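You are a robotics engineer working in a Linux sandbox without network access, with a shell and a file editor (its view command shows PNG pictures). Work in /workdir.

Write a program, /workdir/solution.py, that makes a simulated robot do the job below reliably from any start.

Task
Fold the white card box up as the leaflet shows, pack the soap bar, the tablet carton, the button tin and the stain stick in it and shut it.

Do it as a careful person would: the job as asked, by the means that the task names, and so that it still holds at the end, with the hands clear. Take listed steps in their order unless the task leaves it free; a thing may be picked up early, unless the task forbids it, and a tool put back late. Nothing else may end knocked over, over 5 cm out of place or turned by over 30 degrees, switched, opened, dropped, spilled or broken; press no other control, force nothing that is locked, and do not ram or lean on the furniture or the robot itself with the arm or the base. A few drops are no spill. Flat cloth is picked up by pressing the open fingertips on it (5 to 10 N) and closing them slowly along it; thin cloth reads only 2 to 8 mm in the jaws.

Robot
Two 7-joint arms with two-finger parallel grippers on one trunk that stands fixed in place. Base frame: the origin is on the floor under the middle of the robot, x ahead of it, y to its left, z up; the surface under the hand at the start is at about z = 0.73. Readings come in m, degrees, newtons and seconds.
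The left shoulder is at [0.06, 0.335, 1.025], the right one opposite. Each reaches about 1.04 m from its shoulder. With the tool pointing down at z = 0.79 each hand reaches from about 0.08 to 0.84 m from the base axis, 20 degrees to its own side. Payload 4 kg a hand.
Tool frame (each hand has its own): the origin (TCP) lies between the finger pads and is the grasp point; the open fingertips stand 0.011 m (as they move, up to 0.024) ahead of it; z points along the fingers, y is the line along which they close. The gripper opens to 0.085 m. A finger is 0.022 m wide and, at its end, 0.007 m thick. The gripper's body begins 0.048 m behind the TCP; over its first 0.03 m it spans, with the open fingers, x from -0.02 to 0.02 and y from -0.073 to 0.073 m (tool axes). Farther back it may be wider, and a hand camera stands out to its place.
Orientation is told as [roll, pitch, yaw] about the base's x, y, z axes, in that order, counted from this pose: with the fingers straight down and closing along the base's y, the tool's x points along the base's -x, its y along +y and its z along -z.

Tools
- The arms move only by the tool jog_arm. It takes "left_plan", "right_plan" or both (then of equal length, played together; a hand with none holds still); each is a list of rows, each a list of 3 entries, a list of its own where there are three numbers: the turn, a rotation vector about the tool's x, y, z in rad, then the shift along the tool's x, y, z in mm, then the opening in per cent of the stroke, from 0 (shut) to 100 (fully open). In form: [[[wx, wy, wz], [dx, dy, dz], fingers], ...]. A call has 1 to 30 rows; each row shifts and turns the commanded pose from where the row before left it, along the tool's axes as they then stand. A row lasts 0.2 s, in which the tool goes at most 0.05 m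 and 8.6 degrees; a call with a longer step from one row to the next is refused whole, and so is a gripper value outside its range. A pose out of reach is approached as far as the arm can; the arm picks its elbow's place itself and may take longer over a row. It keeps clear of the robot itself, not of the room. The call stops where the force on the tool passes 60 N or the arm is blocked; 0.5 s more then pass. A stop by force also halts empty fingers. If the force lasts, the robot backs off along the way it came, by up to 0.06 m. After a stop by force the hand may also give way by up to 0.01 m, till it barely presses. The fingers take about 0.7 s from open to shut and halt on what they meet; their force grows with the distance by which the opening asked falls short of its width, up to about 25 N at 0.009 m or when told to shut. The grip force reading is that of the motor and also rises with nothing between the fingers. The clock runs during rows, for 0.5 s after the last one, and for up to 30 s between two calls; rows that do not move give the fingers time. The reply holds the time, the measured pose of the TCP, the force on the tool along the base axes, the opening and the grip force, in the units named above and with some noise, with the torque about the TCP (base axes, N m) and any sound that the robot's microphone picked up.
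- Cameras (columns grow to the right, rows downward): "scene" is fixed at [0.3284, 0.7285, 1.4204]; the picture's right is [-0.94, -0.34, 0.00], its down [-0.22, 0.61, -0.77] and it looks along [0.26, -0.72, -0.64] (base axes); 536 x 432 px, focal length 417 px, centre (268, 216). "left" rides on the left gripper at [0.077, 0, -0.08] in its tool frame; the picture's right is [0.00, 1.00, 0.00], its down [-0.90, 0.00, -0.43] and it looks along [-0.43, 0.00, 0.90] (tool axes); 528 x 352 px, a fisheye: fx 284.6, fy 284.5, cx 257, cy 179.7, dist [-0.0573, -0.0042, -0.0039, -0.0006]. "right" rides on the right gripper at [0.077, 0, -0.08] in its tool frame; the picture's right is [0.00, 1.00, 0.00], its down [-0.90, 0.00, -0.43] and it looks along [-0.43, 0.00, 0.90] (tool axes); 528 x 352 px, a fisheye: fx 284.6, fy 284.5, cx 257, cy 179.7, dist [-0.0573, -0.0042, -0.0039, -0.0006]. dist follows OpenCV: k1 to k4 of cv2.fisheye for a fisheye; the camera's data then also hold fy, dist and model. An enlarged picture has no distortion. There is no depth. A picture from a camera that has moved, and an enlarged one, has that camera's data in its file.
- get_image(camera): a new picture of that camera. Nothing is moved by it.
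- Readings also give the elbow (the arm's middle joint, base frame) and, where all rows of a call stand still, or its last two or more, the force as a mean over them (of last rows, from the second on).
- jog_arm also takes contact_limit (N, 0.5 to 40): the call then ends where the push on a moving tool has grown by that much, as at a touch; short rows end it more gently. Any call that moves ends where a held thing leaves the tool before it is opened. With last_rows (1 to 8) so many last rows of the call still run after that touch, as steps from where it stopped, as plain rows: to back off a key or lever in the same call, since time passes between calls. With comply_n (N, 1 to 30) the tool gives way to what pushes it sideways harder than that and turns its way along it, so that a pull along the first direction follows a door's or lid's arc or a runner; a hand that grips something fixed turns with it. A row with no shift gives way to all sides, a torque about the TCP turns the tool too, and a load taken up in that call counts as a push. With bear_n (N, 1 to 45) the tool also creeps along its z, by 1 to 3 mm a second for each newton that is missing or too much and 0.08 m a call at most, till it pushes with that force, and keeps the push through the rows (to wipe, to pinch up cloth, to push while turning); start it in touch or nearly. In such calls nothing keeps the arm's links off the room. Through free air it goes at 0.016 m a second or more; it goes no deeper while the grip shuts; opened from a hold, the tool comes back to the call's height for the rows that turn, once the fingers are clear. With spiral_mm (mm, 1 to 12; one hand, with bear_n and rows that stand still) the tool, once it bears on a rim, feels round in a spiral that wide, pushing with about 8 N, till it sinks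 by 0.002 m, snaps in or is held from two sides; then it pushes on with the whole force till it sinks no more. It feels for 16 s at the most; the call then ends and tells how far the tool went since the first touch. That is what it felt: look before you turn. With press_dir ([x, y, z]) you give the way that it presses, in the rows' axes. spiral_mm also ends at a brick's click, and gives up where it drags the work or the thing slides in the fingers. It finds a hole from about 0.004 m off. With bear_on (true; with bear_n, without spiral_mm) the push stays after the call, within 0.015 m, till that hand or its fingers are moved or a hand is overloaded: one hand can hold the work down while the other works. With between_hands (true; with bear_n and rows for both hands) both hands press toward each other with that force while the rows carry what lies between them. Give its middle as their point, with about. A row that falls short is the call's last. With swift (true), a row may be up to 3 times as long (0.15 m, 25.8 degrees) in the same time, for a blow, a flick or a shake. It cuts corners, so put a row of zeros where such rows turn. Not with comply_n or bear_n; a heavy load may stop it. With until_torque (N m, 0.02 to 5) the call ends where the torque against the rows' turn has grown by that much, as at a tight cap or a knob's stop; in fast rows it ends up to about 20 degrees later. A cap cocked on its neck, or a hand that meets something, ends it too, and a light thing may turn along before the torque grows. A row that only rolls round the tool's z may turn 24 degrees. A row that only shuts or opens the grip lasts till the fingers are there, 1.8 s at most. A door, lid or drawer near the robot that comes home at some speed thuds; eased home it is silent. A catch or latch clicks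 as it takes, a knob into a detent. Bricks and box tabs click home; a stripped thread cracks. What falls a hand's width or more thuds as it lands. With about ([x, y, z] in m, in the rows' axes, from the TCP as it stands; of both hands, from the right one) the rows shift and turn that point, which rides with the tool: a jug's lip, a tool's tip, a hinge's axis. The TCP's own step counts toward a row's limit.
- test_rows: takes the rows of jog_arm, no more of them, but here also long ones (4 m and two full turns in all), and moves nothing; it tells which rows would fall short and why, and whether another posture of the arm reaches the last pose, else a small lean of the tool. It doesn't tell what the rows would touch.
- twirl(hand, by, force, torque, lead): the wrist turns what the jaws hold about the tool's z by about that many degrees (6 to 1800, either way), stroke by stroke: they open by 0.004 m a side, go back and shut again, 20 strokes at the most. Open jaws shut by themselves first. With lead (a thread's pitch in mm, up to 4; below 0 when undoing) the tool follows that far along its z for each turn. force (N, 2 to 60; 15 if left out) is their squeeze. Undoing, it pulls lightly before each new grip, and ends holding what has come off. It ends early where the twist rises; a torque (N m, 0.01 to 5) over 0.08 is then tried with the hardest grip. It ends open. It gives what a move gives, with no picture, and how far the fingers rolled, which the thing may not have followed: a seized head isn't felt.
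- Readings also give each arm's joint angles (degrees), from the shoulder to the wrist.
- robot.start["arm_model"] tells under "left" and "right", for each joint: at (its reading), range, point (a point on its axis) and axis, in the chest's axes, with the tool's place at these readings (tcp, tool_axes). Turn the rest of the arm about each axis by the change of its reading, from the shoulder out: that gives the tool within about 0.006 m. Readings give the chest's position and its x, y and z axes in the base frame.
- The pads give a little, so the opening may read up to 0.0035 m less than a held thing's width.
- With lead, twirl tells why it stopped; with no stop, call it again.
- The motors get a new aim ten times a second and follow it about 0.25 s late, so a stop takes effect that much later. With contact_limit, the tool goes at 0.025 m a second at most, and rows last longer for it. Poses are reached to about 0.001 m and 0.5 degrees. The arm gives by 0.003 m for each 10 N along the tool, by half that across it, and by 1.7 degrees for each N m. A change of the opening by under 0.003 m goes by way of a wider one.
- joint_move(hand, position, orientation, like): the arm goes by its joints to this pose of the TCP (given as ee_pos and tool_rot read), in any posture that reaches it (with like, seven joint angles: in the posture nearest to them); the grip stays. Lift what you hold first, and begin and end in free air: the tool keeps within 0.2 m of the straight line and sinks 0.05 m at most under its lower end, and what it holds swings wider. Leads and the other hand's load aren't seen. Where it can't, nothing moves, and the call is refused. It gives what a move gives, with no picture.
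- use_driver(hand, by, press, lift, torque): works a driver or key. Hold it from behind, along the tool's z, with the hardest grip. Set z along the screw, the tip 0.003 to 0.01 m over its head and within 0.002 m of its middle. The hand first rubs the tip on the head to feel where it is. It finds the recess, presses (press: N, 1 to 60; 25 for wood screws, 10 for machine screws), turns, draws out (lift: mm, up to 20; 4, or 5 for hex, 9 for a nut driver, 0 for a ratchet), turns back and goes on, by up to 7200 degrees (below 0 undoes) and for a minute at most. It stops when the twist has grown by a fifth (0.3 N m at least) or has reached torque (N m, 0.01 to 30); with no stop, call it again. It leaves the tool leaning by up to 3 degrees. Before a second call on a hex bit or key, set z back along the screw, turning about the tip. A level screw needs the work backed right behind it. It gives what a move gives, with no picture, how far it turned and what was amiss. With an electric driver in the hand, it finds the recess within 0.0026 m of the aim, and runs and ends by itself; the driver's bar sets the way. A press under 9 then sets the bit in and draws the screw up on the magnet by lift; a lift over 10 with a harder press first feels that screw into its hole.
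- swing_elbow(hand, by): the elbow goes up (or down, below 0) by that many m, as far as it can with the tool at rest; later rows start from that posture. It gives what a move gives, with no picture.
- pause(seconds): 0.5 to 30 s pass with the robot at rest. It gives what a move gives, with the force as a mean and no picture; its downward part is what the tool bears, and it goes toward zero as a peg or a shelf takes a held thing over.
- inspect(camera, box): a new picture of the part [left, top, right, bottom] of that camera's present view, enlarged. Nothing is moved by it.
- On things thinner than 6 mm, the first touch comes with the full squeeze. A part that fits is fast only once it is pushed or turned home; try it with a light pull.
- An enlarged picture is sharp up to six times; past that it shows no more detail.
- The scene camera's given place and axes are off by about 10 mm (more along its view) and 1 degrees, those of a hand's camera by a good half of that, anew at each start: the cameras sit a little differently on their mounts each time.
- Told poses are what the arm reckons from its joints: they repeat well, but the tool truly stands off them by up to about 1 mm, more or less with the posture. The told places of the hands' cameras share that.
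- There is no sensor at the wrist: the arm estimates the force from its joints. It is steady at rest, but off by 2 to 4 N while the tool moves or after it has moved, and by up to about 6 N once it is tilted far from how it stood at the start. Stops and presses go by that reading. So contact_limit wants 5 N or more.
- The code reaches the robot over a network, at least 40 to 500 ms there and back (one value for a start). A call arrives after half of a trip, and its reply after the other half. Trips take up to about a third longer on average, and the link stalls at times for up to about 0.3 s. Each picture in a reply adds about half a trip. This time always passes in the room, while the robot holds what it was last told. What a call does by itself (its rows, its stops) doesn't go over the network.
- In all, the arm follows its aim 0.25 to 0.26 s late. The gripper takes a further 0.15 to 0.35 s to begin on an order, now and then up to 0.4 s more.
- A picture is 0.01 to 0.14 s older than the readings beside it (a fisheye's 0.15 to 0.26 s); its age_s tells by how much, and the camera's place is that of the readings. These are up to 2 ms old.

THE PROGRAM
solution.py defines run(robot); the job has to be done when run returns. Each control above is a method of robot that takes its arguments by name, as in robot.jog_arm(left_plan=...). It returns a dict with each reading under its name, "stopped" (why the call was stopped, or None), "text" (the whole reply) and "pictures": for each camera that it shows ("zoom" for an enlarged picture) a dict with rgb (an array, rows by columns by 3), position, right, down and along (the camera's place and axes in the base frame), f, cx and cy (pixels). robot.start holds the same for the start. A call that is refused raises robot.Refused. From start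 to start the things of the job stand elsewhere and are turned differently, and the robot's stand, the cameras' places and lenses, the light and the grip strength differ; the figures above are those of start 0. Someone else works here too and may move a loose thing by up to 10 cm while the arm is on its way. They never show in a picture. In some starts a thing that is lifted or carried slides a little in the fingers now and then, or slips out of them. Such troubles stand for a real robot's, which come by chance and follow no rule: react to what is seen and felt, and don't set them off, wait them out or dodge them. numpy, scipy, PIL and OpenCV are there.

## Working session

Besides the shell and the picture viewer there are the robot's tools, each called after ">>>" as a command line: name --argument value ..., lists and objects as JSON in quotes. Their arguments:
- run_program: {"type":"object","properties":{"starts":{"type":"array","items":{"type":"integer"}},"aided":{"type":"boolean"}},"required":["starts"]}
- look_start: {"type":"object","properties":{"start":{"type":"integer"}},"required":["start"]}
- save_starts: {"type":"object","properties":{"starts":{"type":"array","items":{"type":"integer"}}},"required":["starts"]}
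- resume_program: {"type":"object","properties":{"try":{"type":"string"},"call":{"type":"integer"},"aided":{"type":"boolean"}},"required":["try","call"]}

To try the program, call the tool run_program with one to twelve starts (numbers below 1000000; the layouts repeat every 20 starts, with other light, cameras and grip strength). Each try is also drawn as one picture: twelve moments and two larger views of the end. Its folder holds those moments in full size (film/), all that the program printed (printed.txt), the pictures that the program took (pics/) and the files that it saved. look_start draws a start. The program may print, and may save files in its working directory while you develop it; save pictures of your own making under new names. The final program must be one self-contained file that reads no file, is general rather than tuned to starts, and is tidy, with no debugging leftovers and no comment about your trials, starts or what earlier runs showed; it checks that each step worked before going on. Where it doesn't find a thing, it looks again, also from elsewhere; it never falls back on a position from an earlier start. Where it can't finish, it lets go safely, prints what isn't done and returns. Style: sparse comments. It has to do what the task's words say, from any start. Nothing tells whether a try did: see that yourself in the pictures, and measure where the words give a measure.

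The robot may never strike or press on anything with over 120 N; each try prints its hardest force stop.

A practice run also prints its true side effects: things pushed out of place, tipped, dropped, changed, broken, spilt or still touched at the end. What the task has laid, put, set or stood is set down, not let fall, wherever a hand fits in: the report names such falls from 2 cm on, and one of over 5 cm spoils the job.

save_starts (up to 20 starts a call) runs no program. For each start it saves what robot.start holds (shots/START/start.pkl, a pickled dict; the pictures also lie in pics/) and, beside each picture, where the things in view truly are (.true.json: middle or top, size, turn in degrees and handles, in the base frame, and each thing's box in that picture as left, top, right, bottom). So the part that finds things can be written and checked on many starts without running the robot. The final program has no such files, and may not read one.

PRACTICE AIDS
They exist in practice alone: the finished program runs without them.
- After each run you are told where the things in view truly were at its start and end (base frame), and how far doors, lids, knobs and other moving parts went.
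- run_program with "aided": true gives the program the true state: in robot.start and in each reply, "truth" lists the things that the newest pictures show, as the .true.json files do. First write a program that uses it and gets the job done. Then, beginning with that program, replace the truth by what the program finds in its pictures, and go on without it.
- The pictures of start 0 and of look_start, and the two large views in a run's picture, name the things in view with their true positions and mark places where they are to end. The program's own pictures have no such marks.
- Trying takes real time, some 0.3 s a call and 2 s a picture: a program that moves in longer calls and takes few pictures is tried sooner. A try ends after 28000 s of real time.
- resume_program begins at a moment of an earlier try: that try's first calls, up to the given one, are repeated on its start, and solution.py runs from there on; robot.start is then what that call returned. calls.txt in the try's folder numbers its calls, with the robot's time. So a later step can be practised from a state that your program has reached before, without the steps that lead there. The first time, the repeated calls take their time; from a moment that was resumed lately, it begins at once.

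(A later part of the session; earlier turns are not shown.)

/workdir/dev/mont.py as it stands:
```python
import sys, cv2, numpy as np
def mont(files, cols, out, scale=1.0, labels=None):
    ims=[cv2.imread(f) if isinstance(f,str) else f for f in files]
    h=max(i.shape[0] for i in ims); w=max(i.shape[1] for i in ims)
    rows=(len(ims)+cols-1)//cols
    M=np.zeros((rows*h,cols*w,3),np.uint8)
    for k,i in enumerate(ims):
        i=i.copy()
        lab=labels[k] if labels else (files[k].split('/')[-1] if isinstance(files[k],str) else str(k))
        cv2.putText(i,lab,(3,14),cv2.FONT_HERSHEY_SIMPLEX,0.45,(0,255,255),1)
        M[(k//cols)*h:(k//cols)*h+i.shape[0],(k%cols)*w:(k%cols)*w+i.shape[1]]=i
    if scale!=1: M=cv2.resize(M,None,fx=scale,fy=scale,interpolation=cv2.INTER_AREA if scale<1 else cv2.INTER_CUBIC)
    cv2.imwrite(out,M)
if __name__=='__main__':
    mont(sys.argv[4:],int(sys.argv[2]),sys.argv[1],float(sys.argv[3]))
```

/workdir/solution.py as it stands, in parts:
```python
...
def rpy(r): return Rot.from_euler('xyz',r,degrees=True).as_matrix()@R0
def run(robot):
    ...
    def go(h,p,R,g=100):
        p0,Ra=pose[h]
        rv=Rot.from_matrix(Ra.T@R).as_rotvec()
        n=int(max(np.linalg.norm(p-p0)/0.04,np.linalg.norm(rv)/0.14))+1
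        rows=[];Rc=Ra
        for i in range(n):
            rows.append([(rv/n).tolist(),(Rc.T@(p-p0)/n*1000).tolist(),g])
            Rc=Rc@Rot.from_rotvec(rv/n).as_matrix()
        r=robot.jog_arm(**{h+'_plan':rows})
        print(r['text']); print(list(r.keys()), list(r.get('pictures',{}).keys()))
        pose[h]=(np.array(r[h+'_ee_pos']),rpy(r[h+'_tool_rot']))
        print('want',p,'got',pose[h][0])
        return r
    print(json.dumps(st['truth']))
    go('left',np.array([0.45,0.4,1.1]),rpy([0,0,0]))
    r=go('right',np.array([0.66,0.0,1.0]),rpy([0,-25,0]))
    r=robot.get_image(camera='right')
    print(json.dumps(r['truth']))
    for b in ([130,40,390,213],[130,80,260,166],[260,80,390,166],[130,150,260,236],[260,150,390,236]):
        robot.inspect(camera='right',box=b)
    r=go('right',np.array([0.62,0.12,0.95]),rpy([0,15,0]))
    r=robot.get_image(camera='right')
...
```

>>> run_program --starts '[0]' --aided true

```text
start 0: the program ran to its end; ended at 11 s after 15 calls; force stops 0; side effects: none; picture: runs/002_start0/film.png
truly, at the start (base frame, m): white card box middle [0.584, 0.061, 0.743], turned 180.0 degrees; soap bar middle [0.636, 0.369, 0.752], turned -42.0 degrees; white card box inside top [0.584, 0.059, 0.745], turned 180.0 degrees; tablet carton middle [0.511, 0.387, 0.752], turned -22.0 degrees; button tin middle [0.503, -0.434, 0.751], turned -148.0 degrees; stain stick middle [0.723, -0.371, 0.752], turned -159.0 degrees; white card box right lid wing middle [0.469, -0.163, 0.743], turned to 0.0 degrees (shut 90.0, open 0.0); white card box lid flap middle [0.581, -0.264, 0.743], turned to 0.0 degrees (shut 90.0, open 0.0); white card box lid middle [0.582, -0.16, 0.743], turned to 0.0 degrees (shut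 90.0, open 0.0); white card box right back ear middle [0.46, -0.051, 0.743], turned to 0.0 degrees (shut 90.0, open 0.0); white card box back wall middle [0.583, -0.052, 0.743], turned to -0.0 degrees (shut 90.0, open 0.0); white card box left lid wing middle [0.695, -0.165, 0.743], turned to 0.0 degrees (shut 90.0, open 0.0); laundry kit board middle [0.583, -0.011, 0.736], turned -90.0 degrees; white card box right front ear middle [0.461, 0.174, 0.743], turned to -0.0 degrees (shut 90.0, open 0.0); white card box right side middle [0.46, 0.062, 0.743], turned to 0.0 degrees (shut 90.0, open 0.0); white card box left back ear middle [0.706, -0.053, 0.743], turned to 0.0 degrees (shut 90.0, open 0.0)
truly, at the end (base frame, m): white card box middle [0.584, 0.061, 0.743], turned 180.0 degrees; soap bar middle [0.636, 0.369, 0.752], turned -42.0 degrees; white card box inside top [0.584, 0.059, 0.745], turned 180.0 degrees; tablet carton middle [0.511, 0.387, 0.752], turned -22.0 degrees; button tin middle [0.503, -0.434, 0.751], turned -148.0 degrees; stain stick middle [0.723, -0.371, 0.752], turned -159.0 degrees; white card box lid middle [0.582, -0.16, 0.743], turned to 0.0 degrees (shut 90.0, open 0.0); white card box left lid wing middle [0.695, -0.165, 0.743], turned to 0.0 degrees (shut 90.0, open 0.0); white card box back wall middle [0.583, -0.052, 0.743], turned to -0.0 degrees (shut 90.0, open 0.0); white card box left back ear middle [0.706, -0.053, 0.743], turned to 0.0 degrees (shut 90.0, open 0.0); white card box lid flap middle [0.581, -0.264, 0.743], turned to 0.0 degrees (shut 90.0, open 0.0); laundry kit board middle [0.583, -0.011, 0.736], turned -90.0 degrees; white card box right lid wing middle [0.469, -0.163, 0.743], turned to 0.0 degrees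 (shut 90.0, open 0.0); white card box right back ear middle [0.46, -0.051, 0.743], turned to 0.0 degrees (shut 90.0, open 0.0); white card box left side middle [0.707, 0.06, 0.743], turned to 0.0 degrees (shut 90.0, open 0.0); white card box right side middle [0.46, 0.062, 0.743], turned to 0.0 degrees (shut 90.0, open 0.0)
truly, parts that move: white card box right lid wing turns from 90 (shut) to 0 (open) degrees: 0 at the start, 0 to 0 on the way, 0 at the end; white card box lid flap turns from 90 (shut) to 0 (open) degrees: 0 at the start, 0 to 0 on the way, 0 at the end; white card box lid turns from 90 (shut) to 0 (open) degrees: 0 at the start, 0 to 0 on the way, 0 at the end; white card box right back ear turns from 90 (shut) to 0 (open) degrees: 0 at the start, 0 to 0 on the way, 0 at the end; white card box back wall turns from 90 (shut) to 0 (open) degrees: -0 at the start, -0 to -0 on the way, -0 at the end; white card box left lid wing turns from 90 (shut) to 0 (open) degrees: 0 at the start, 0 to 0 on the way, 0 at the end; white card box right front ear turns from 90 (shut) to 0 (open) degrees: -0 at the start, -0 to -0 on the way, -0 at the end; white card box right side turns from 90 (shut) to 0 (open) degrees: 0 at the start, 0 to 0 on the way, 0 at the end
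], "size": [0.166, 0.136], "yaw": 180.0}, {"name": "tablet carton", "centre": [0.511, 0.387, 0.752], "size": [0.07, 0.046, 0.02], "yaw": -22.0, "tilt": 0, "foot_top_z": [0.742, 0.762]}, {"name": "button tin", "centre": [0.503, -0.434, 0.751], "size": [0.056, 0.04, 0.018], "yaw": -148.0, "tilt": 0, "foot_top_z": [0.742, 0.76]}, {"name": "stain stick", "centre": [0.723, -0.371, 0.752], "size": [0.072, 0.026, 0.02], "yaw": -159.0, "tilt": 0, "foot_top_z": [0.742, 0.762]}, {"name": "white card box lid", "centre": [0.582, -0.16, 0.743], "moves": "turns", "axis": [-1.0, 0.01, 0.0], "pivot": [0.583, -0.079, 0.743], "now": 0.0, "shut_open": [90.0, 0.0]}, {"name": "white card box left lid wing", "centre": [0.695, -0.165, 0.743], "handles": [[0.711, -0.177, 0.743]], "moves": "turns", "axis": [-0.01, -1.0, 0.0], "pivot": [0.674, -0.161, 0.743], "now": 0.0, "shut_open": [90.0, 0.0]}, {"name": "white card box back wall", "centre": [0.583, -0.052, 0.743], "moves": "turns", "axis": [-1.0, 0.01, 0.0], "pivot": [0.583, -0.026, 0.743], "now": -0.0, "shut_open": [90.0, 0.0]}, {"name": "white card box left back ear", "centre": [0.706, -0.053, 0.743], "handles": [[0.695, -0.075, 0.743]], "moves": "turns", "axis": [-1.0, 0.01, 0.0], "pivot": [0.707, -0.023, 0.743], "now": 0.0, "shut_open": [90.0, 0.0]}, {"name": "white card box lid flap", "centre": [0.581, -0.264, 0.743], "handles": [[0.581, -0.279, 0.743]], "moves": "turns", "axis": [-1.0, 0.01, 0.0], "pivot": [0.582, -0.242, 0.743], "now": 0.0, "shut_open": [90.0, 0.0]}, {"name": "laundry kit board", "centre": [0.583, -0.011, 0.736], "size": [0.88, 0.33, 0.012], "yaw": -90.0, "tilt": 0, "foot_top_z": [0.73, 0.742]}, {"name": "white card box right lid wing", "centre": [0.469, -0.163, 0.743], "handles": [[0.453, -0.175, 0.743]], "moves": "turns",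 "axis": [0.01, 1.0, 0.0], "pivot": [0.49, -0.16, 0.743], "now": 0.0, "shut_open": [90.0, 0.0]}, {"name": "white card box right back ear", "centre": [0.46, -0.051, 0.743], "handles": [[0.464, -0.074, 0.743]], "moves": "turns", "axis": [-1.0, 0.01, 0.0], "pivot": [0.459, -0.022, 0.743], "now": 0.0, "shut_open": [90.0, 0.0]}, {"name": "white card box left side", "centre": [0.707, 0.06, 0.743], "moves": "turns", "axis": [-0.01, -1.0, 0.0], "pivot": [0.68, 0.06, 0.743], "now": 0.0, "shut_open": [90.0, 0.0]}, {"name": "white card box right side", "centre": [0.46, 0.062, 0.743], "moves": "turns", "axis": [0.01, 1.0, 0.0], "pivot": [0.487, 0.061, 0.743], "now": 0.0, "shut_open": [90.0, 0.0]}]
```

```bash
cd /workdir; ls -R runs/002_start0; cat runs/002_start0/calls.txt; grep -v '^\[{' runs/002_start0/printed.txt | cut -c1-600 | head -60
```

```text
runs/002_start0:
calls.txt
film
film.png
pics
printed.txt
solution.py

runs/002_start0/film:
00_0s.png
01_0s.png
02_5s.png
03_5s.png
04_5s.png
05_5s.png
06_11s.png
07_11s.png
08_11s.png
09_11s.png
10_11s.png
11_11s.png

runs/002_start0/pics:
000_left.json
000_left.png
000_right.json
000_right.png
000_scene.json
000_scene.png
003_right.json
003_right.png
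005_zoom.json
005_zoom.png
006_zoom.json
006_zoom.png
007_zoom.json
007_zoom.png
008_zoom.json
008_zoom.png
009_zoom.json
009_zoom.png
011_right.json
011_right.png
012_zoom.json
012_zoom.png
015_right.json
015_right.png
016_zoom.json
016_zoom.png
017_zoom.json
017_zoom.png
1 2.8 s jog_arm
2 4.9 s jog_arm
3 5.0 s get_image
4 5.3 s inspect
5 5.5 s inspect
6 5.8 s inspect
7 6.0 s inspect
8 6.3 s inspect
9 8.1 s jog_arm
10 8.2 s get_image
11 8.5 s inspect
12 10.6 s jog_arm
13 10.8 s get_image
14 11.0 s inspect
15 11.3 s inspect
time_s: 2.8
left_ee_pos: [0.45, 0.3993, 1.0996]
left_tool_rot: [0.0, 0.1, -0.1]
left_contact_force: [-0.6, -0.3, 1.3]
left_ft_torque: [0.01, -0.17, 0.17]
left_width: 0.0851
left_grip_force: 0.0
left_joint angles: [-49.0, 18.5, -54.3, 82.4, 14.9, 86.8, 175.3]
left_elbow: [0.1381, 0.432, 1.425]
right_ee_pos: [0.4965, -0.2223, 0.9767]
right_tool_rot: [0.0, 0.0, 0.0]
right_contact_force: [0.2, 1.1, 0.6]
right_ft_torque: [-0.13, 0.07, -0.07]
right_width: 0.0851
right_grip_force: 0.2
right_joint angles: [-22.6, 35.0, -60.0, 89.8, 31.3, 73.5, 138.0]
right_elbow: [0.2759, -0.4288, 1.3719]
left joints allow a turn about the tool's z of: [40.0, -360.0]
chest position: [0.0001, -0.0001, 1.0246]
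chest axes: [[1.0, 0.0, 0.0], [0.0, 1.0, 0.0], [0.0, 0.0, 1.0]]
['stopped', 'text', 'time_s', 'left_ee_pos', 'left_tool_rot', 'left_contact_force', 'left_ft_torque', 'left_width', 'left_grip_force', 'left_joint angles', 'left_elbow', 'right_ee_pos', 'right_tool_rot', 'right_contact_force', 'right_ft_torque', 'right_width', 'right_grip_force', 'right_joint angles', 'right_elbow', "left joints allow a turn about the tool's z of", 'chest position', 'chest axes', 'truth', 'pictures'] []
want [0.45 0.4  1.1 ] got [0.45   0.3993 1.0996]
time_s: 4.9
left_ee_pos: [0.4503, 0.3983, 1.0997]
left_tool_rot: [0.0, 0.1, -0.1]
left_contact_force: [2.1, -0.1, 1.8]
left_ft_torque: [0.03, 0.24, 0.18]
left_width: 0.0851
left_grip_force: 0.1
left_joint angles: [-48.8, 18.5, -54.3, 82.4, 14.9, 86.8, 175.1]
left_elbow: [0.1391, 0.4318, 1.4251]
right_ee_pos: [0.6599, -0.0002, 0.999]
right_tool_rot: [-0.3, -24.4, 0.2]
right_contact_force: [-0.5, -1.4, -0.8]
right_ft_torque: [0.15, 0.08, -0.02]
right_width: 0.0851
right_grip_force: 0.0
right_joint angles: [15.5, 46.7, -45.0, 61.4, 52.3, 69.5, 120.8]
right_elbow: [0.354, -0.2558, 1.3158]
right joints allow a turn about the tool's z of: [350.0, -60.0]
chest position: [0.0001, -0.0001, 1.0246]
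chest axes: [[1.0, 0.0, 0.0], [0.0, 1.0, 0.0], [0.0, 0.0, 1.0]]
['stopped', 'text', 'time_s', 'left_ee_pos', 'left_tool_rot', 'left_contact_force', 'left_ft_torque', 'left_width', 'left_grip_force', 'left_joint angles', 'left_elbow', 'right_ee_pos', 'right_tool_rot', 'right_contact_force', 'right_ft_torque', 'right_width', 'right_grip_force', 'right_joint angles', 'right_elbow', "right joints allow a turn about the tool's z of", 'chest position', 'chest axes', 'truth', 'pictures'] []
want [0.66 0.   1.  ] got [ 6.599e-01 -2.000e-04  9.990e-01]
time_s: 8.1
left_ee_pos: [0.4505, 0.3985, 1.0996]
left_tool_rot: [0.0, 0.1, -0.1]
left_contact_force: [2.1, 0.9, 0.7]
left_ft_torque: [-0.13, 0.2, 0.17]
left_width: 0.0851
left_grip_force: 0.2
left_joint angles: [-48.8, 18.5, -54.3, 82.4, 14.9, 86.8, 175.1]
left_elbow: [0.1391, 0.4318, 1.4251]
right_ee_pos: [0.6367, 0.0687, 0.9715]
right_tool_rot: [0.4, -2.5, 0.2]
right_contact_force: [-1.2, 0.8, -0.4]
right_ft_torque: [-0.03, -0.28, -0.06]
right_width: 0.0851
right_grip_force: 0.0
right_joint angles: [34.5, 69.5, -44.3, 2.5, 44.9, 106.5, 144.2]
```

```bash
cd /workdir; grep -v '^\[{' runs/002_start0/printed.txt | cut -c1-300 | sed -n 60,120p; cat runs/002_start0/pics/005_zoom.json;  python3 dev/mont.py v/a.png 3 1 runs/002_start0/pics/00[3-9]*.png
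```

```text
right_joint angles: [34.5, 69.5, -44.3, 2.5, 44.9, 106.5, 144.2]
right_elbow: [0.3871, -0.113, 1.176]
right hand out of reach, approached as far as the arm can: row 3 (row 3: joint 4 at its end (1 is at the shoulder); short by 0.004 m and 1.0 degrees)
right joints allow a turn about the tool's z of: [310.0, -30.0]
chest position: [0.0002, 0.0, 1.0246]
chest axes: [[1.0, 0.0, -0.0001], [0.0, 1.0, -0.0001], [0.0001, 0.0001, 1.0]]
['stopped', 'text', 'time_s', 'left_ee_pos', 'left_tool_rot', 'left_contact_force', 'left_ft_torque', 'left_width', 'left_grip_force', 'left_joint angles', 'left_elbow', 'right_ee_pos', 'right_tool_rot', 'right_contact_force', 'right_ft_torque', 'right_width', 'right_grip_force', 'right_joint angles
want [0.62 0.12 0.95] got [0.6367 0.0687 0.9715]
time_s: 10.6
left_ee_pos: [0.4504, 0.3985, 1.0996]
left_tool_rot: [0.0, 0.1, -0.1]
left_contact_force: [0.5, 1.2, 0.3]
left_ft_torque: [-0.23, 0.03, 0.11]
left_width: 0.0851
left_grip_force: 0.0
left_joint angles: [-48.9, 18.5, -54.3, 82.3, 14.9, 86.8, 175.2]
left_elbow: [0.1391, 0.4318, 1.4251]
right_ee_pos: [0.6186, -0.1402, 0.9508]
right_tool_rot: [0.3, 15.0, 0.0]
right_contact_force: [1.5, 0.3, -1.9]
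right_ft_torque: [0.18, 0.06, -0.09]
right_width: 0.0851
right_grip_force: 0.0
right_joint angles: [5.0, 63.0, -51.9, 33.1, 36.5, 107.3, 147.9]
right_elbow: [0.4318, -0.305, 1.2201]
right joints allow a turn about the tool's z of: [340.0, -30.0]
chest position: [0.0001, 0.0, 1.0246]
chest axes: [[1.0, 0.0, 0.0], [0.0, 1.0, -0.0001], [0.0, 0.0001, 1.0]]
['stopped', 'text', 'time_s', 'left_ee_pos', 'left_tool_rot', 'left_contact_force', 'left_ft_torque', 'left_width', 'left_grip_force', 'left_joint angles', 'left_elbow', 'right_ee_pos', 'right_tool_rot', 'right_contact_force', 'right_ft_torque', 'right_width', 'right_grip_force', 'right_joint angles
want [ 0.62 -0.14  0.95] got [ 0.6186 -0.1402  0.9508]
{"position": [0.5564, 0.0002, 1.0408], "right": [0.0001, 1.0, -0.0018], "down": [0.6383, 0.0013, 0.7699], "along": [0.7699, -0.0012, -0.6383], "f": 469.0, "cx": 256.2, "cy": 376.1, "age_s": 0.187}
```

View /workdir/v/a.png

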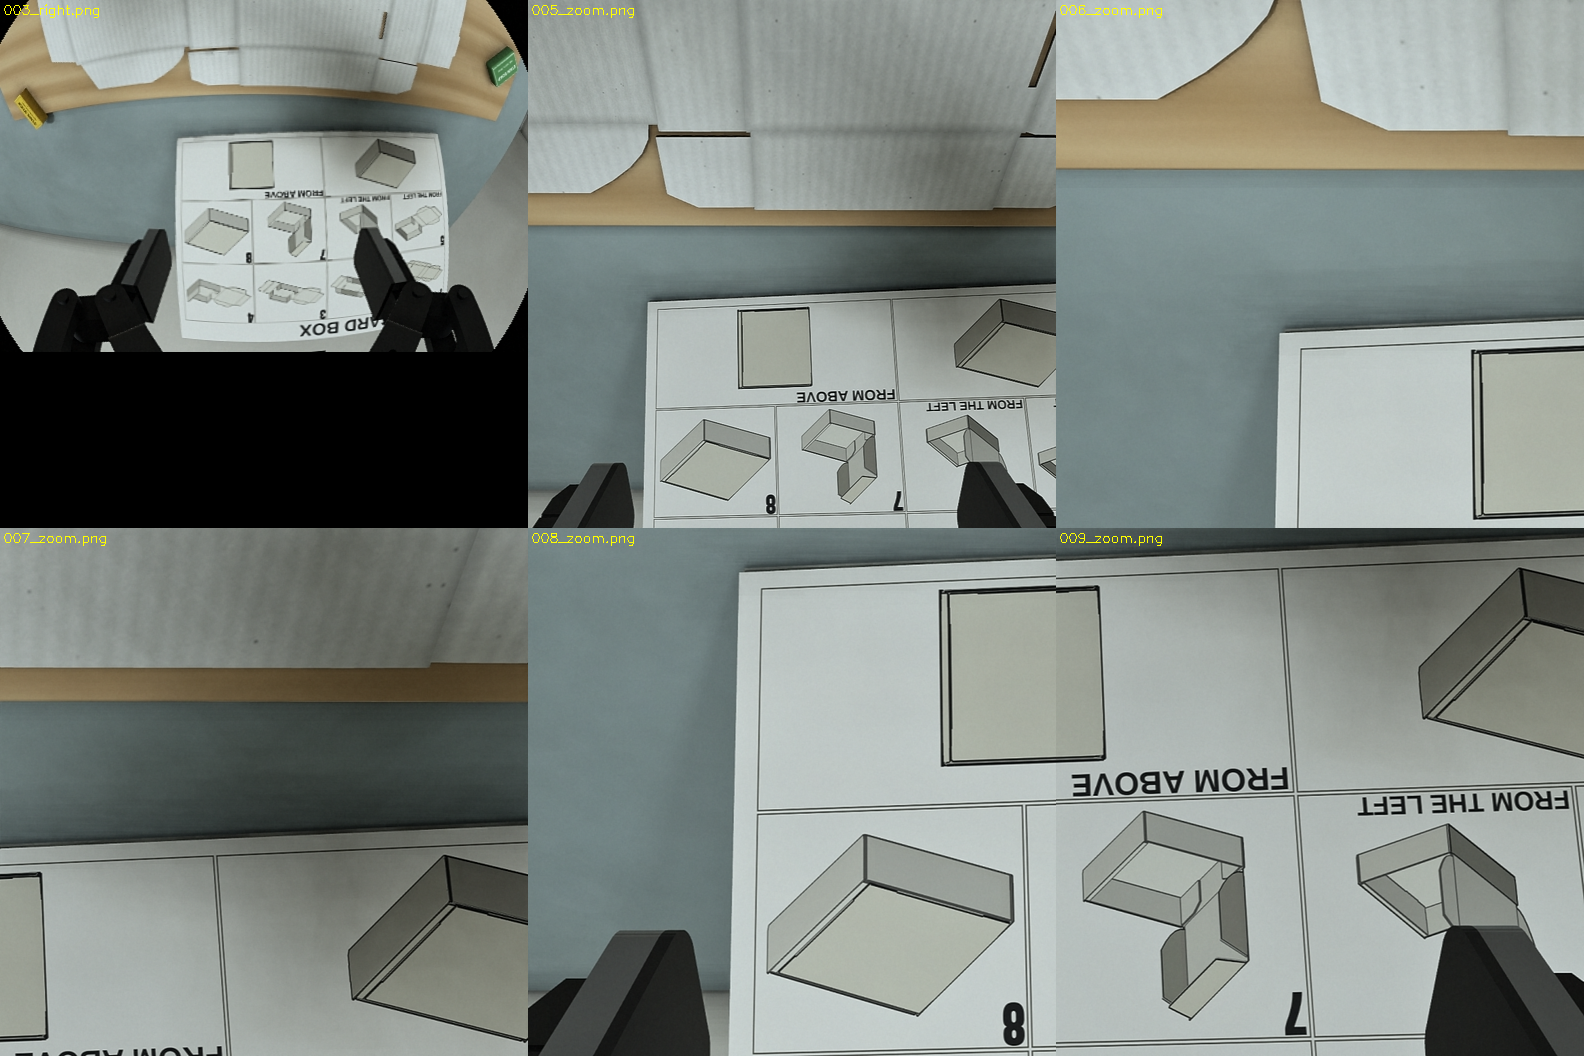

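```bash
cd /workdir; python3 - <<'E'
s=open('solution.py').read()
i=s.index("    print(json.dumps(st['truth']))")
s=s[:i].replace("print(r['text']); print(list(r.keys()), list(r.get('pictures',{}).keys()))","pass")+'''
    go('right',np.array([0.45,-0.45,1.1]),rpy([0,0,0]))
    r=go('left',np.array([0.66,0.0,1.03]),rpy([0,-55,0]))
    r=robot.get_image(camera='left')
    for b in ([130,0,390,260],[130,60,260,190],[260,60,390,190],[130,130,260,260],[260,130,390,260]):
        robot.inspect(camera='left',box=b)
    for y in (0.2,0.06,-0.15):
        r=go('left',np.array([0.59,y,0.97]),rpy([0,5,0]))
        r=robot.get_image(camera='left')
        print(json.dumps(r['truth']))
        robot.inspect(camera='left',box=[107,0,407,300])
    r=go('left',np.array([0.59,0.2,0.87]),rpy([0,0,0]))
    r=robot.get_image(camera='left')
    print(json.dumps(r['truth']))
    robot.inspect(camera='left',box=[107,0,407,300])
'''
open('solution.py','w').write(s)
E
```

```text
(no output)
```

>>> run_program --starts '[0]' --aided true

```text
start 0: the program ran to its end; ended at 17 s after 20 calls; force stops 0; side effects: none; picture: runs/003_start0/film.png
truly, at the start (base frame, m): white card box middle [0.584, 0.061, 0.743], turned 180.0 degrees; soap bar middle [0.636, 0.369, 0.752], turned -42.0 degrees; white card box inside top [0.584, 0.059, 0.745], turned 180.0 degrees; tablet carton middle [0.511, 0.387, 0.752], turned -22.0 degrees; button tin middle [0.503, -0.434, 0.751], turned -148.0 degrees; stain stick middle [0.723, -0.371, 0.752], turned -159.0 degrees; white card box right lid wing middle [0.469, -0.163, 0.743], turned to 0.0 degrees (shut 90.0, open 0.0); white card box lid flap middle [0.581, -0.264, 0.743], turned to 0.0 degrees (shut 90.0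, open 0.0); white card box lid middle [0.582, -0.16, 0.743], turned to 0.0 degrees (shut 90.0, open 0.0); white card box right back ear middle [0.46, -0.051, 0.743], turned to 0.0 degrees (shut 90.0, open 0.0); white card box back wall middle [0.583, -0.052, 0.743], turned to -0.0 degrees (shut 90.0, open 0.0); white card box left lid wing middle [0.695, -0.165, 0.743], turned to 0.0 degrees (shut 90.0, open 0.0); laundry kit board middle [0.583, -0.011, 0.736], turned -90.0 degrees; white card box right front ear middle [0.461, 0.174, 0.743], turned to -0.0 degrees (shut 90.0, open 0.0); white card box right side middle [0.46, 0.062, 0.743], turned to 0.0 degrees (shut 90.0, open 0.0); white card box left back ear middle [0.706, -0.053, 0.743], turned to 0.0 degrees (shut 90.0, open 0.0)
truly, at the end (base frame, m): white card box middle [0.584, 0.061, 0.743], turned 180.0 degrees; soap bar middle [0.636, 0.369, 0.752], turned -42.0 degrees; white card box inside top [0.584, 0.059, 0.745], turned 180.0 degrees; tablet carton middle [0.511, 0.387, 0.752], turned -22.0 degrees; button tin middle [0.503, -0.434, 0.751], turned -148.0 degrees; stain stick middle [0.723, -0.371, 0.752], turned -159.0 degrees; white card box wall top middle [0.584, 0.204, 0.743], turned to -0.0 degrees (shut 90.0, open 0.0); white card box front wall middle [0.584, 0.174, 0.743], turned to -0.0 degrees (shut 90.0, open 0.0); white card box inner wall middle [0.585, 0.233, 0.743], turned to -0.0 degrees (shut 90.0, open 0.0); white card box left front ear middle [0.707, 0.173, 0.743], turned to -0.0 degrees (shut 90.0, open 0.0); white card box right front ear middle [0.461, 0.174, 0.743], turned to -0.0 degrees (shut 90.0, open 0.0); white card box left side middle [0.707, 0.06, 0.743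], turned to 0.0 degrees (shut 90.0, open 0.0); white card box right side middle [0.46, 0.062, 0.743], turned to 0.0 degrees (shut 90.0, open 0.0); laundry kit board middle [0.583, -0.011, 0.736], turned -90.0 degrees; white card box back wall middle [0.583, -0.052, 0.743], turned to -0.0 degrees (shut 90.0, open 0.0); white card box left back ear middle [0.706, -0.053, 0.743], turned to 0.0 degrees (shut 90.0, open 0.0)
truly, parts that move: white card box right lid wing turns from 90 (shut) to 0 (open) degrees: 0 at the start, 0 to 0 on the way, 0 at the end; white card box lid flap turns from 90 (shut) to 0 (open) degrees: 0 at the start, 0 to 0 on the way, 0 at the end; white card box lid turns from 90 (shut) to 0 (open) degrees: 0 at the start, 0 to 0 on the way, 0 at the end; white card box right back ear turns from 90 (shut) to 0 (open) degrees: 0 at the start, 0 to 0 on the way, 0 at the end; white card box back wall turns from 90 (shut) to 0 (open) degrees: -0 at the start, -0 to -0 on the way, -0 at the end; white card box left lid wing turns from 90 (shut) to 0 (open) degrees: 0 at the start, 0 to 0 on the way, 0 at the end; white card box right front ear turns from 90 (shut) to 0 (open) degrees: -0 at the start, -0 to -0 on the way, -0 at the end; white card box right side turns from 90 (shut) to 0 (open) degrees: 0 at the start, 0 to 0 on the way, 0 at the end
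ox inside", "top": [0.584, 0.059, 0.745], "size": [0.166, 0.136], "yaw": 180.0}, {"name": "tablet carton", "centre": [0.511, 0.387, 0.752], "size": [0.07, 0.046, 0.02], "yaw": -22.0, "tilt": 0, "foot_top_z": [0.742, 0.762]}, {"name": "button tin", "centre": [0.503, -0.434, 0.751], "size": [0.056, 0.04, 0.018], "yaw": -148.0, "tilt": 0, "foot_top_z": [0.742, 0.76]}, {"name": "stain stick", "centre": [0.723, -0.371, 0.752], "size": [0.072, 0.026, 0.02], "yaw": -159.0, "tilt": 0, "foot_top_z": [0.742, 0.762]}, {"name": "white card box wall top", "centre": [0.584, 0.204, 0.743], "moves": "turns", "axis": [1.0, -0.01, 0.0], "pivot": [0.584, 0.2, 0.743], "now": -0.0, "shut_open": [90.0, 0.0]}, {"name": "white card box front wall", "centre": [0.584, 0.174, 0.743], "moves": "turns", "axis": [1.0, -0.01, 0.0], "pivot": [0.584, 0.147, 0.743], "now": -0.0, "shut_open": [90.0, 0.0]}, {"name": "white card box inner wall", "centre": [0.585, 0.233, 0.743], "handles": [[0.585, 0.252, 0.743]], "moves": "turns", "axis": [1.0, -0.01, 0.0], "pivot": [0.585, 0.207, 0.743], "now": -0.0, "shut_open": [90.0, 0.0]}, {"name": "white card box left front ear", "centre": [0.707, 0.173, 0.743], "handles": [[0.697, 0.195, 0.743]], "moves": "turns", "axis": [1.0, -0.01, 0.0], "pivot": [0.708, 0.143, 0.743], "now": -0.0, "shut_open": [90.0, 0.0]}, {"name": "white card box right front ear", "centre": [0.461, 0.174, 0.743], "handles": [[0.466, 0.197, 0.743]], "moves": "turns", "axis": [1.0, -0.01, 0.0], "pivot": [0.46, 0.145, 0.743], "now": -0.0, "shut_open": [90.0, 0.0]}, {"name": "white card box left side", "centre": [0.707, 0.06, 0.743], "moves": "turns", "axis": [-0.01, -1.0, 0.0], "pivot": [0.68, 0.06, 0.743], "now": 0.0, "shut_open": [90.0, 0.0]}, {"name": "white card box right side", "centre": [0.46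, 0.062, 0.743], "moves": "turns", "axis": [0.01, 1.0, 0.0], "pivot": [0.487, 0.061, 0.743], "now": 0.0, "shut_open": [90.0, 0.0]}, {"name": "laundry kit board", "centre": [0.583, -0.011, 0.736], "size": [0.88, 0.33, 0.012], "yaw": -90.0, "tilt": 0, "foot_top_z": [0.73, 0.742]}, {"name": "white card box back wall", "centre": [0.583, -0.052, 0.743], "moves": "turns", "axis": [-1.0, 0.01, 0.0], "pivot": [0.583, -0.026, 0.743], "now": -0.0, "shut_open": [90.0, 0.0]}, {"name": "white card box left back ear", "centre": [0.706, -0.053, 0.743], "handles": [[0.695, -0.075, 0.743]], "moves": "turns", "axis": [-1.0, 0.01, 0.0], "pivot": [0.707, -0.023, 0.743], "now": 0.0, "shut_open": [90.0, 0.0]}]
```

```bash
cd /workdir; ls runs/003_start0/pics/*.png; python3 - <<'E'
import sys,glob,cv2; sys.path.insert(0,'dev')
from mont import mont
fs=sorted(glob.glob('runs/003_start0/pics/*zoom.png'))
mont([cv2.rotate(cv2.imread(f),cv2.ROTATE_180) for f in [fs[4],fs[3],fs[0],fs[2],fs[1]]],3,'v/a.png')
mont(fs[5:],2,'v/b.png',1.5)
E
```

```text
runs/003_start0/pics/000_left.png
runs/003_start0/pics/000_right.png
runs/003_start0/pics/000_scene.png
runs/003_start0/pics/004_left.png
runs/003_start0/pics/005_zoom.png
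runs/003_start0/pics/006_zoom.png
runs/003_start0/pics/007_zoom.png
runs/003_start0/pics/008_zoom.png
runs/003_start0/pics/009_zoom.png
runs/003_start0/pics/011_left.png
runs/003_start0/pics/012_zoom.png
runs/003_start0/pics/015_left.png
runs/003_start0/pics/016_zoom.png
runs/003_start0/pics/018_left.png
runs/003_start0/pics/019_zoom.png
runs/003_start0/pics/022_left.png
runs/003_start0/pics/023_zoom.png
```

View /workdir/v/a.png

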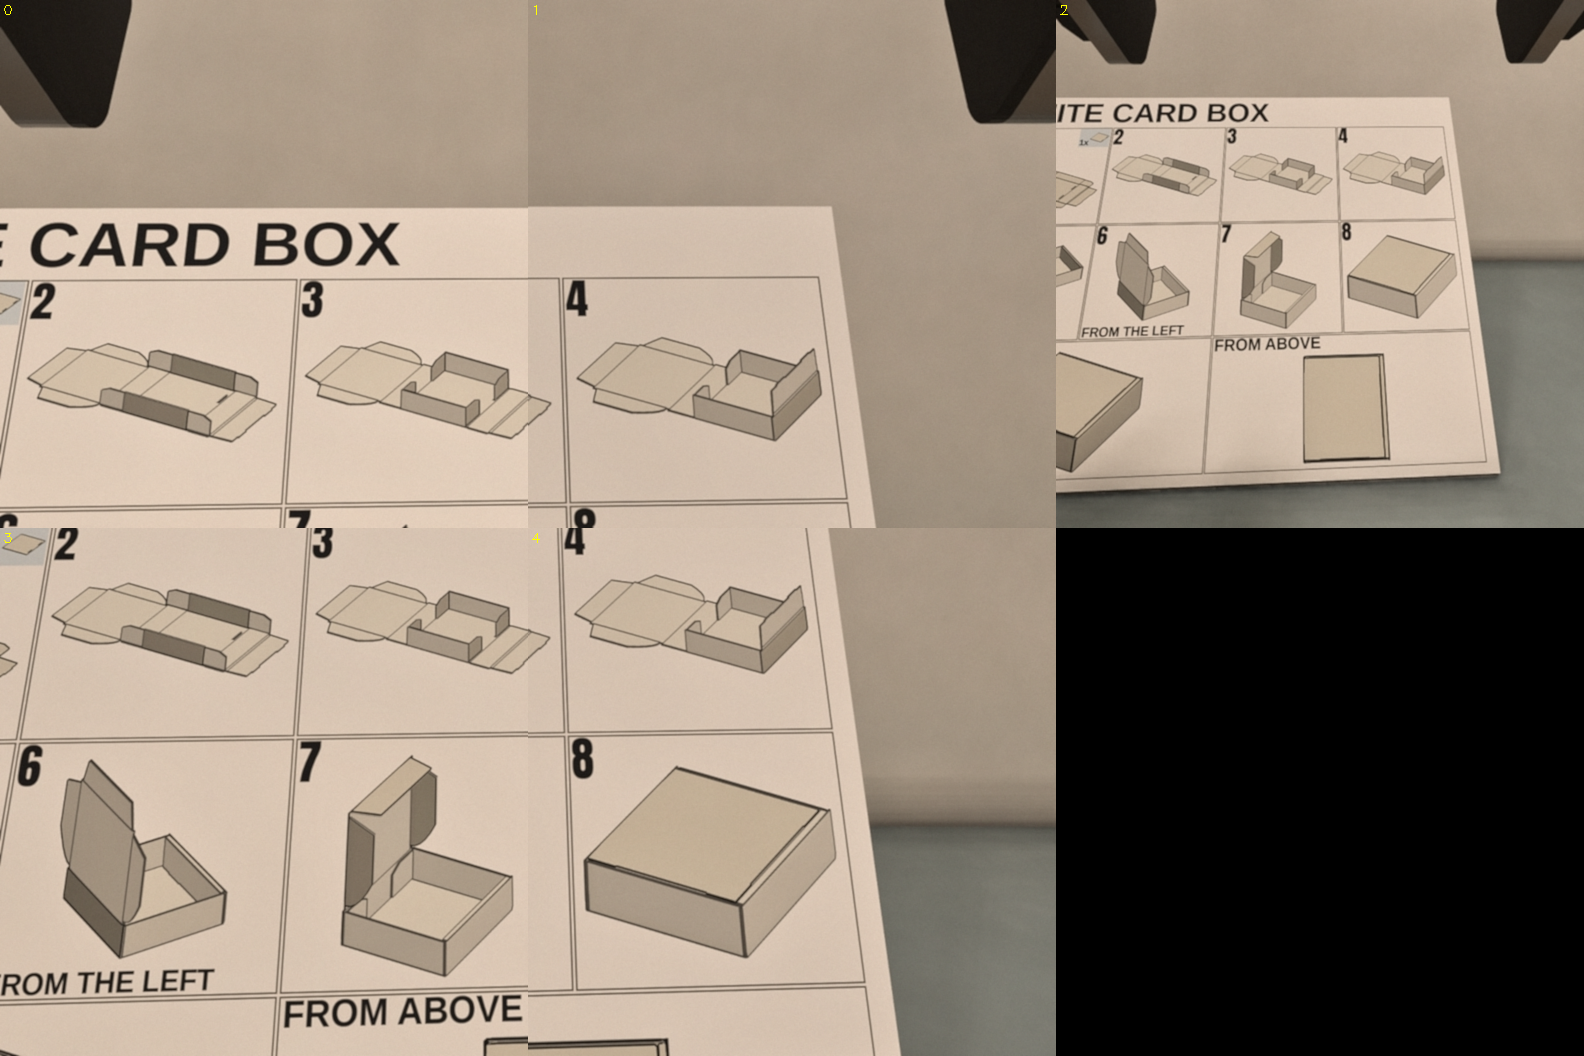

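View /workdir/v/b.png

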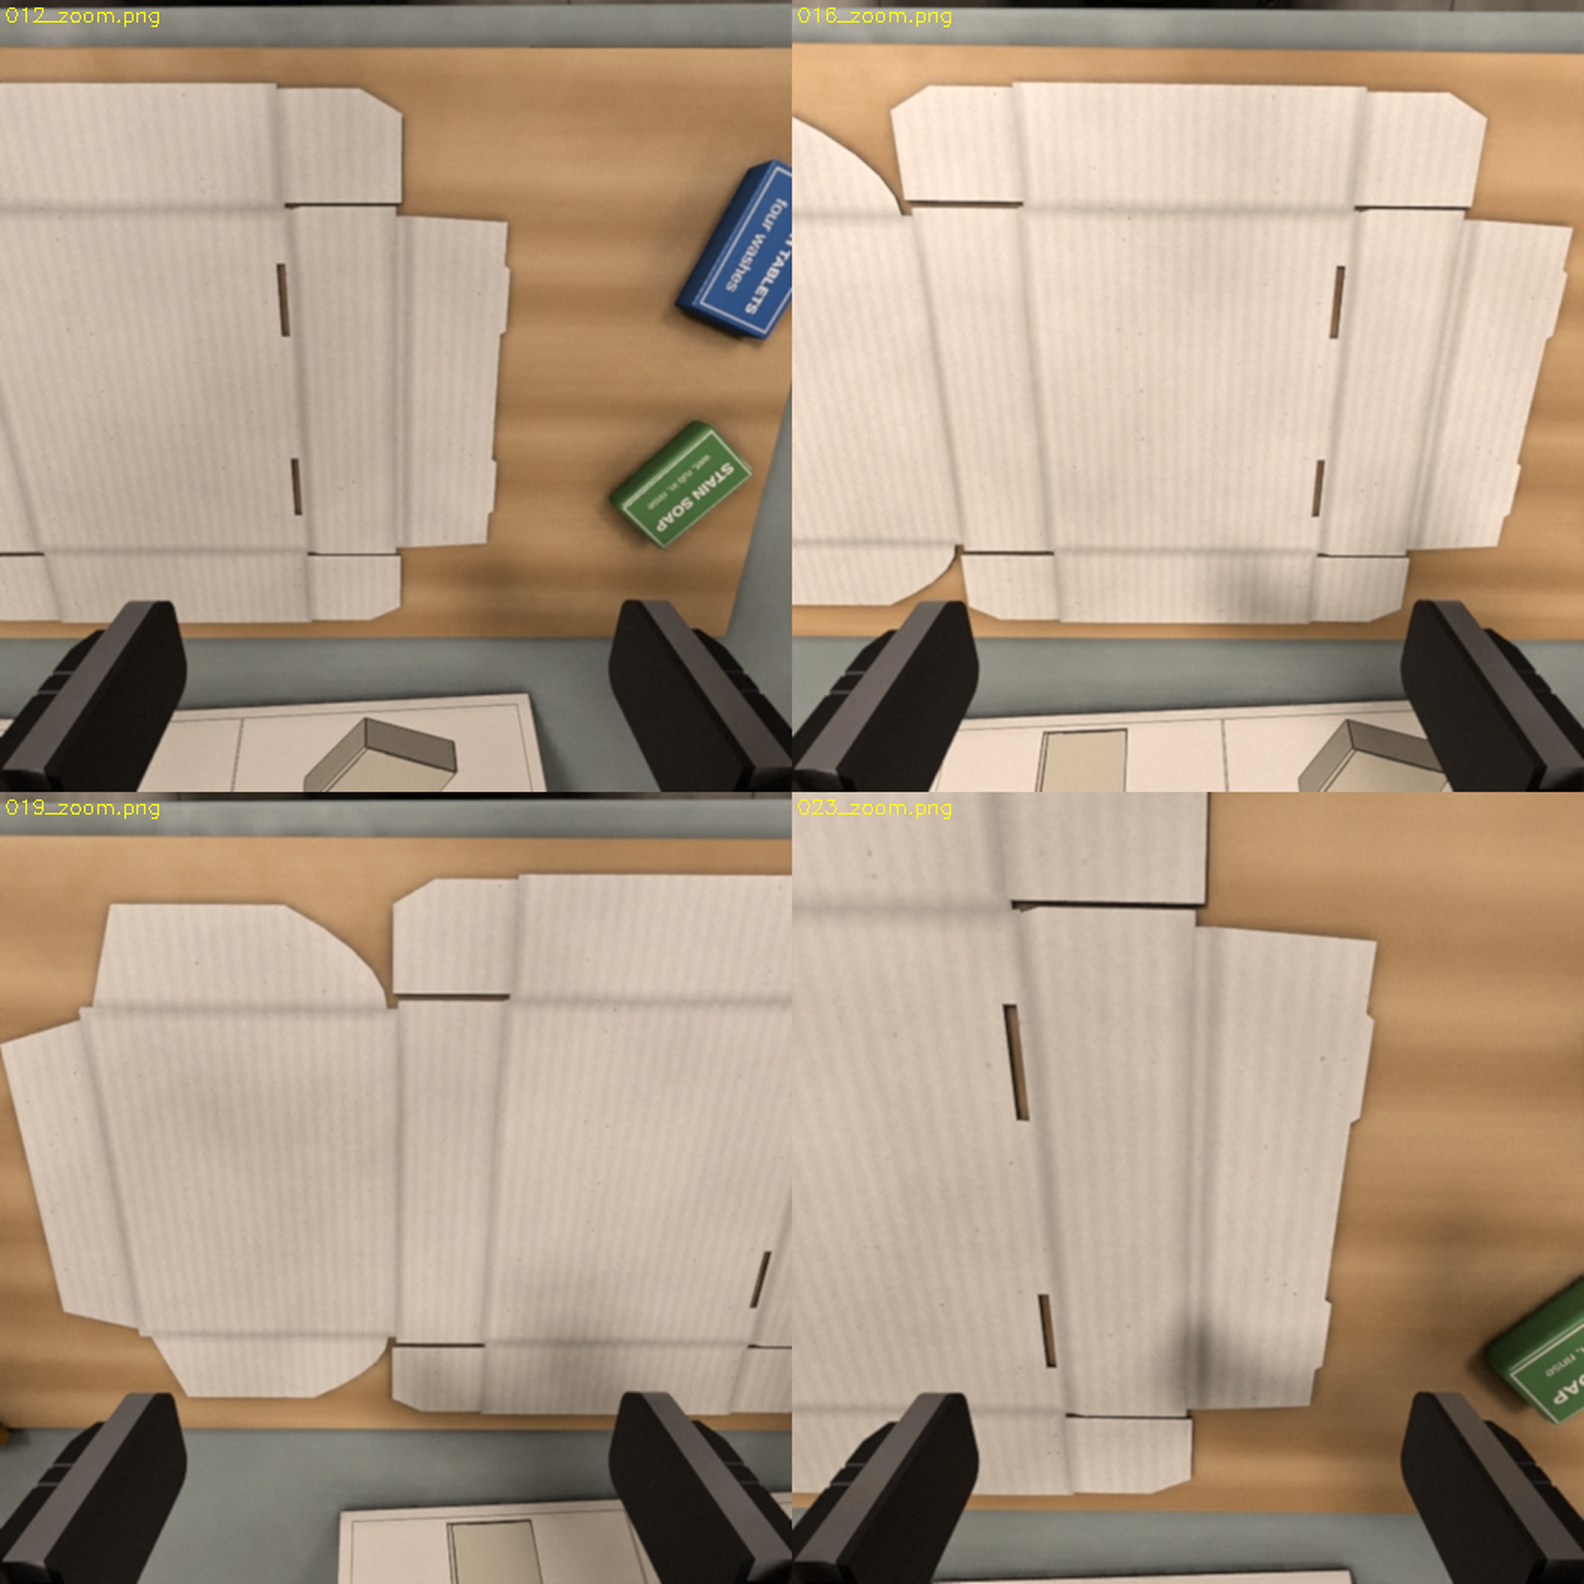

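```bash
cd /workdir; cat > dev/rect.py <<'E'
import json,cv2,numpy as np
def load(f):
    c=json.load(open(f[:-4]+'.json')); c['rgb']=cv2.imread(f)[:,:,::-1].copy()
    for k in('position','right','down','along'): c[k]=np.array(c[k])
    return c
def proj(c,P):
    d=P-c['position']; x=d@c['right']; y=d@c['down']; z=d@c['along']
    if c.get('model')=='fisheye':
        r=np.hypot(x,y)+1e-12; t=np.arctan2(r,z); k=c['dist']
        td=t*(1+k[0]*t**2+k[1]*t**4+k[2]*t**6+k[3]*t**8)
        return np.stack([c['f']*td*x/r+c['cx'],c['fy']*td*y/r+c['cy']],-1)
    return np.stack([c['f']*x/z+c['cx'],c.get('fy',c['f'])*y/z+c['cy']],-1)
def rect(c,x0,x1,y0,y1,z,res):
    xs=np.arange(x0,x1,res); ys=np.arange(y0,y1,res)
    X,Y=np.meshgrid(xs,ys,indexing='ij')
    uv=proj(c,np.stack([X,Y,np.full_like(X,z)],-1)).astype(np.float32)
    return cv2.remap(c['rgb'],uv[...,0]-0.5,uv[...,1]-0.5,cv2.INTER_CUBIC)
E
python3 - <<'E'
import sys; sys.path.insert(0,'dev')
from rect import *
for n,(y0,y1) in {'016':(-0.1,0.28),'019':(-0.3,0.08)}.items():
    c=load(f'runs/003_start0/pics/{n}_zoom.png')
    im=rect(c,0.41,0.76,y0,y1,0.745,0.00025)[:,:,::-1].copy()
    for x in np.arange(0.42,0.76,0.02):
        r=int(round((x-0.41)/0.00025)); cv2.line(im,(0,r),(15,r),(0,0,255),1); cv2.putText(im,'%d'%round(x*1000),(16,r+4),0,0.45,(0,0,255))
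    for y in np.arange(y0,y1,0.02):
        r=int(round((y-y0)/0.00025)); cv2.line(im,(r,0),(r,15),(0,0,255),1); cv2.putText(im,'%d'%round(y*1000),(r-10,28),0,0.45,(0,0,255))
    cv2.imwrite(f'v/r{n}.png',im)
E
python3 - <<'E'
import json
T={}
for r in ('002','003'):
  for l in open(f'/workdir/runs/{r}_start0/printed.txt'):
    if l.startswith('[{'):
        for t in json.loads(l): T[t['name']]=t
for n,t in T.items():
    if 'moves' in t: print(n[15:],t['centre'],'piv',t['pivot'],t['axis'],t.get('handles'))
E
```

```text
right lid wing [0.469, -0.163, 0.743] piv [0.49, -0.16, 0.743] [0.01, 1.0, 0.0] [[0.453, -0.175, 0.743]]
lid flap [0.581, -0.264, 0.743] piv [0.582, -0.242, 0.743] [-1.0, 0.01, 0.0] [[0.581, -0.279, 0.743]]
lid [0.582, -0.16, 0.743] piv [0.583, -0.079, 0.743] [-1.0, 0.01, 0.0] None
right back ear [0.46, -0.051, 0.743] piv [0.459, -0.022, 0.743] [-1.0, 0.01, 0.0] [[0.464, -0.074, 0.743]]
back wall [0.583, -0.052, 0.743] piv [0.583, -0.026, 0.743] [-1.0, 0.01, 0.0] None
left lid wing [0.695, -0.165, 0.743] piv [0.674, -0.161, 0.743] [-0.01, -1.0, 0.0] [[0.711, -0.177, 0.743]]
right front ear [0.461, 0.174, 0.743] piv [0.46, 0.145, 0.743] [1.0, -0.01, 0.0] [[0.466, 0.197, 0.743]]
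right side [0.46, 0.062, 0.743] piv [0.487, 0.061, 0.743] [0.01, 1.0, 0.0] None
left back ear [0.706, -0.053, 0.743] piv [0.707, -0.023, 0.743] [-1.0, 0.01, 0.0] [[0.695, -0.075, 0.743]]
left side [0.707, 0.06, 0.743] piv [0.68, 0.06, 0.743] [-0.01, -1.0, 0.0] None
left front ear [0.707, 0.173, 0.743] piv [0.708, 0.143, 0.743] [1.0, -0.01, 0.0] [[0.697, 0.195, 0.743]]
front wall [0.584, 0.174, 0.743] piv [0.584, 0.147, 0.743] [1.0, -0.01, 0.0] None
wall top [0.584, 0.204, 0.743] piv [0.584, 0.2, 0.743] [1.0, -0.01, 0.0] None
inner wall [0.585, 0.233, 0.743] piv [0.585, 0.207, 0.743] [1.0, -0.01, 0.0] [[0.585, 0.252, 0.743]]
```

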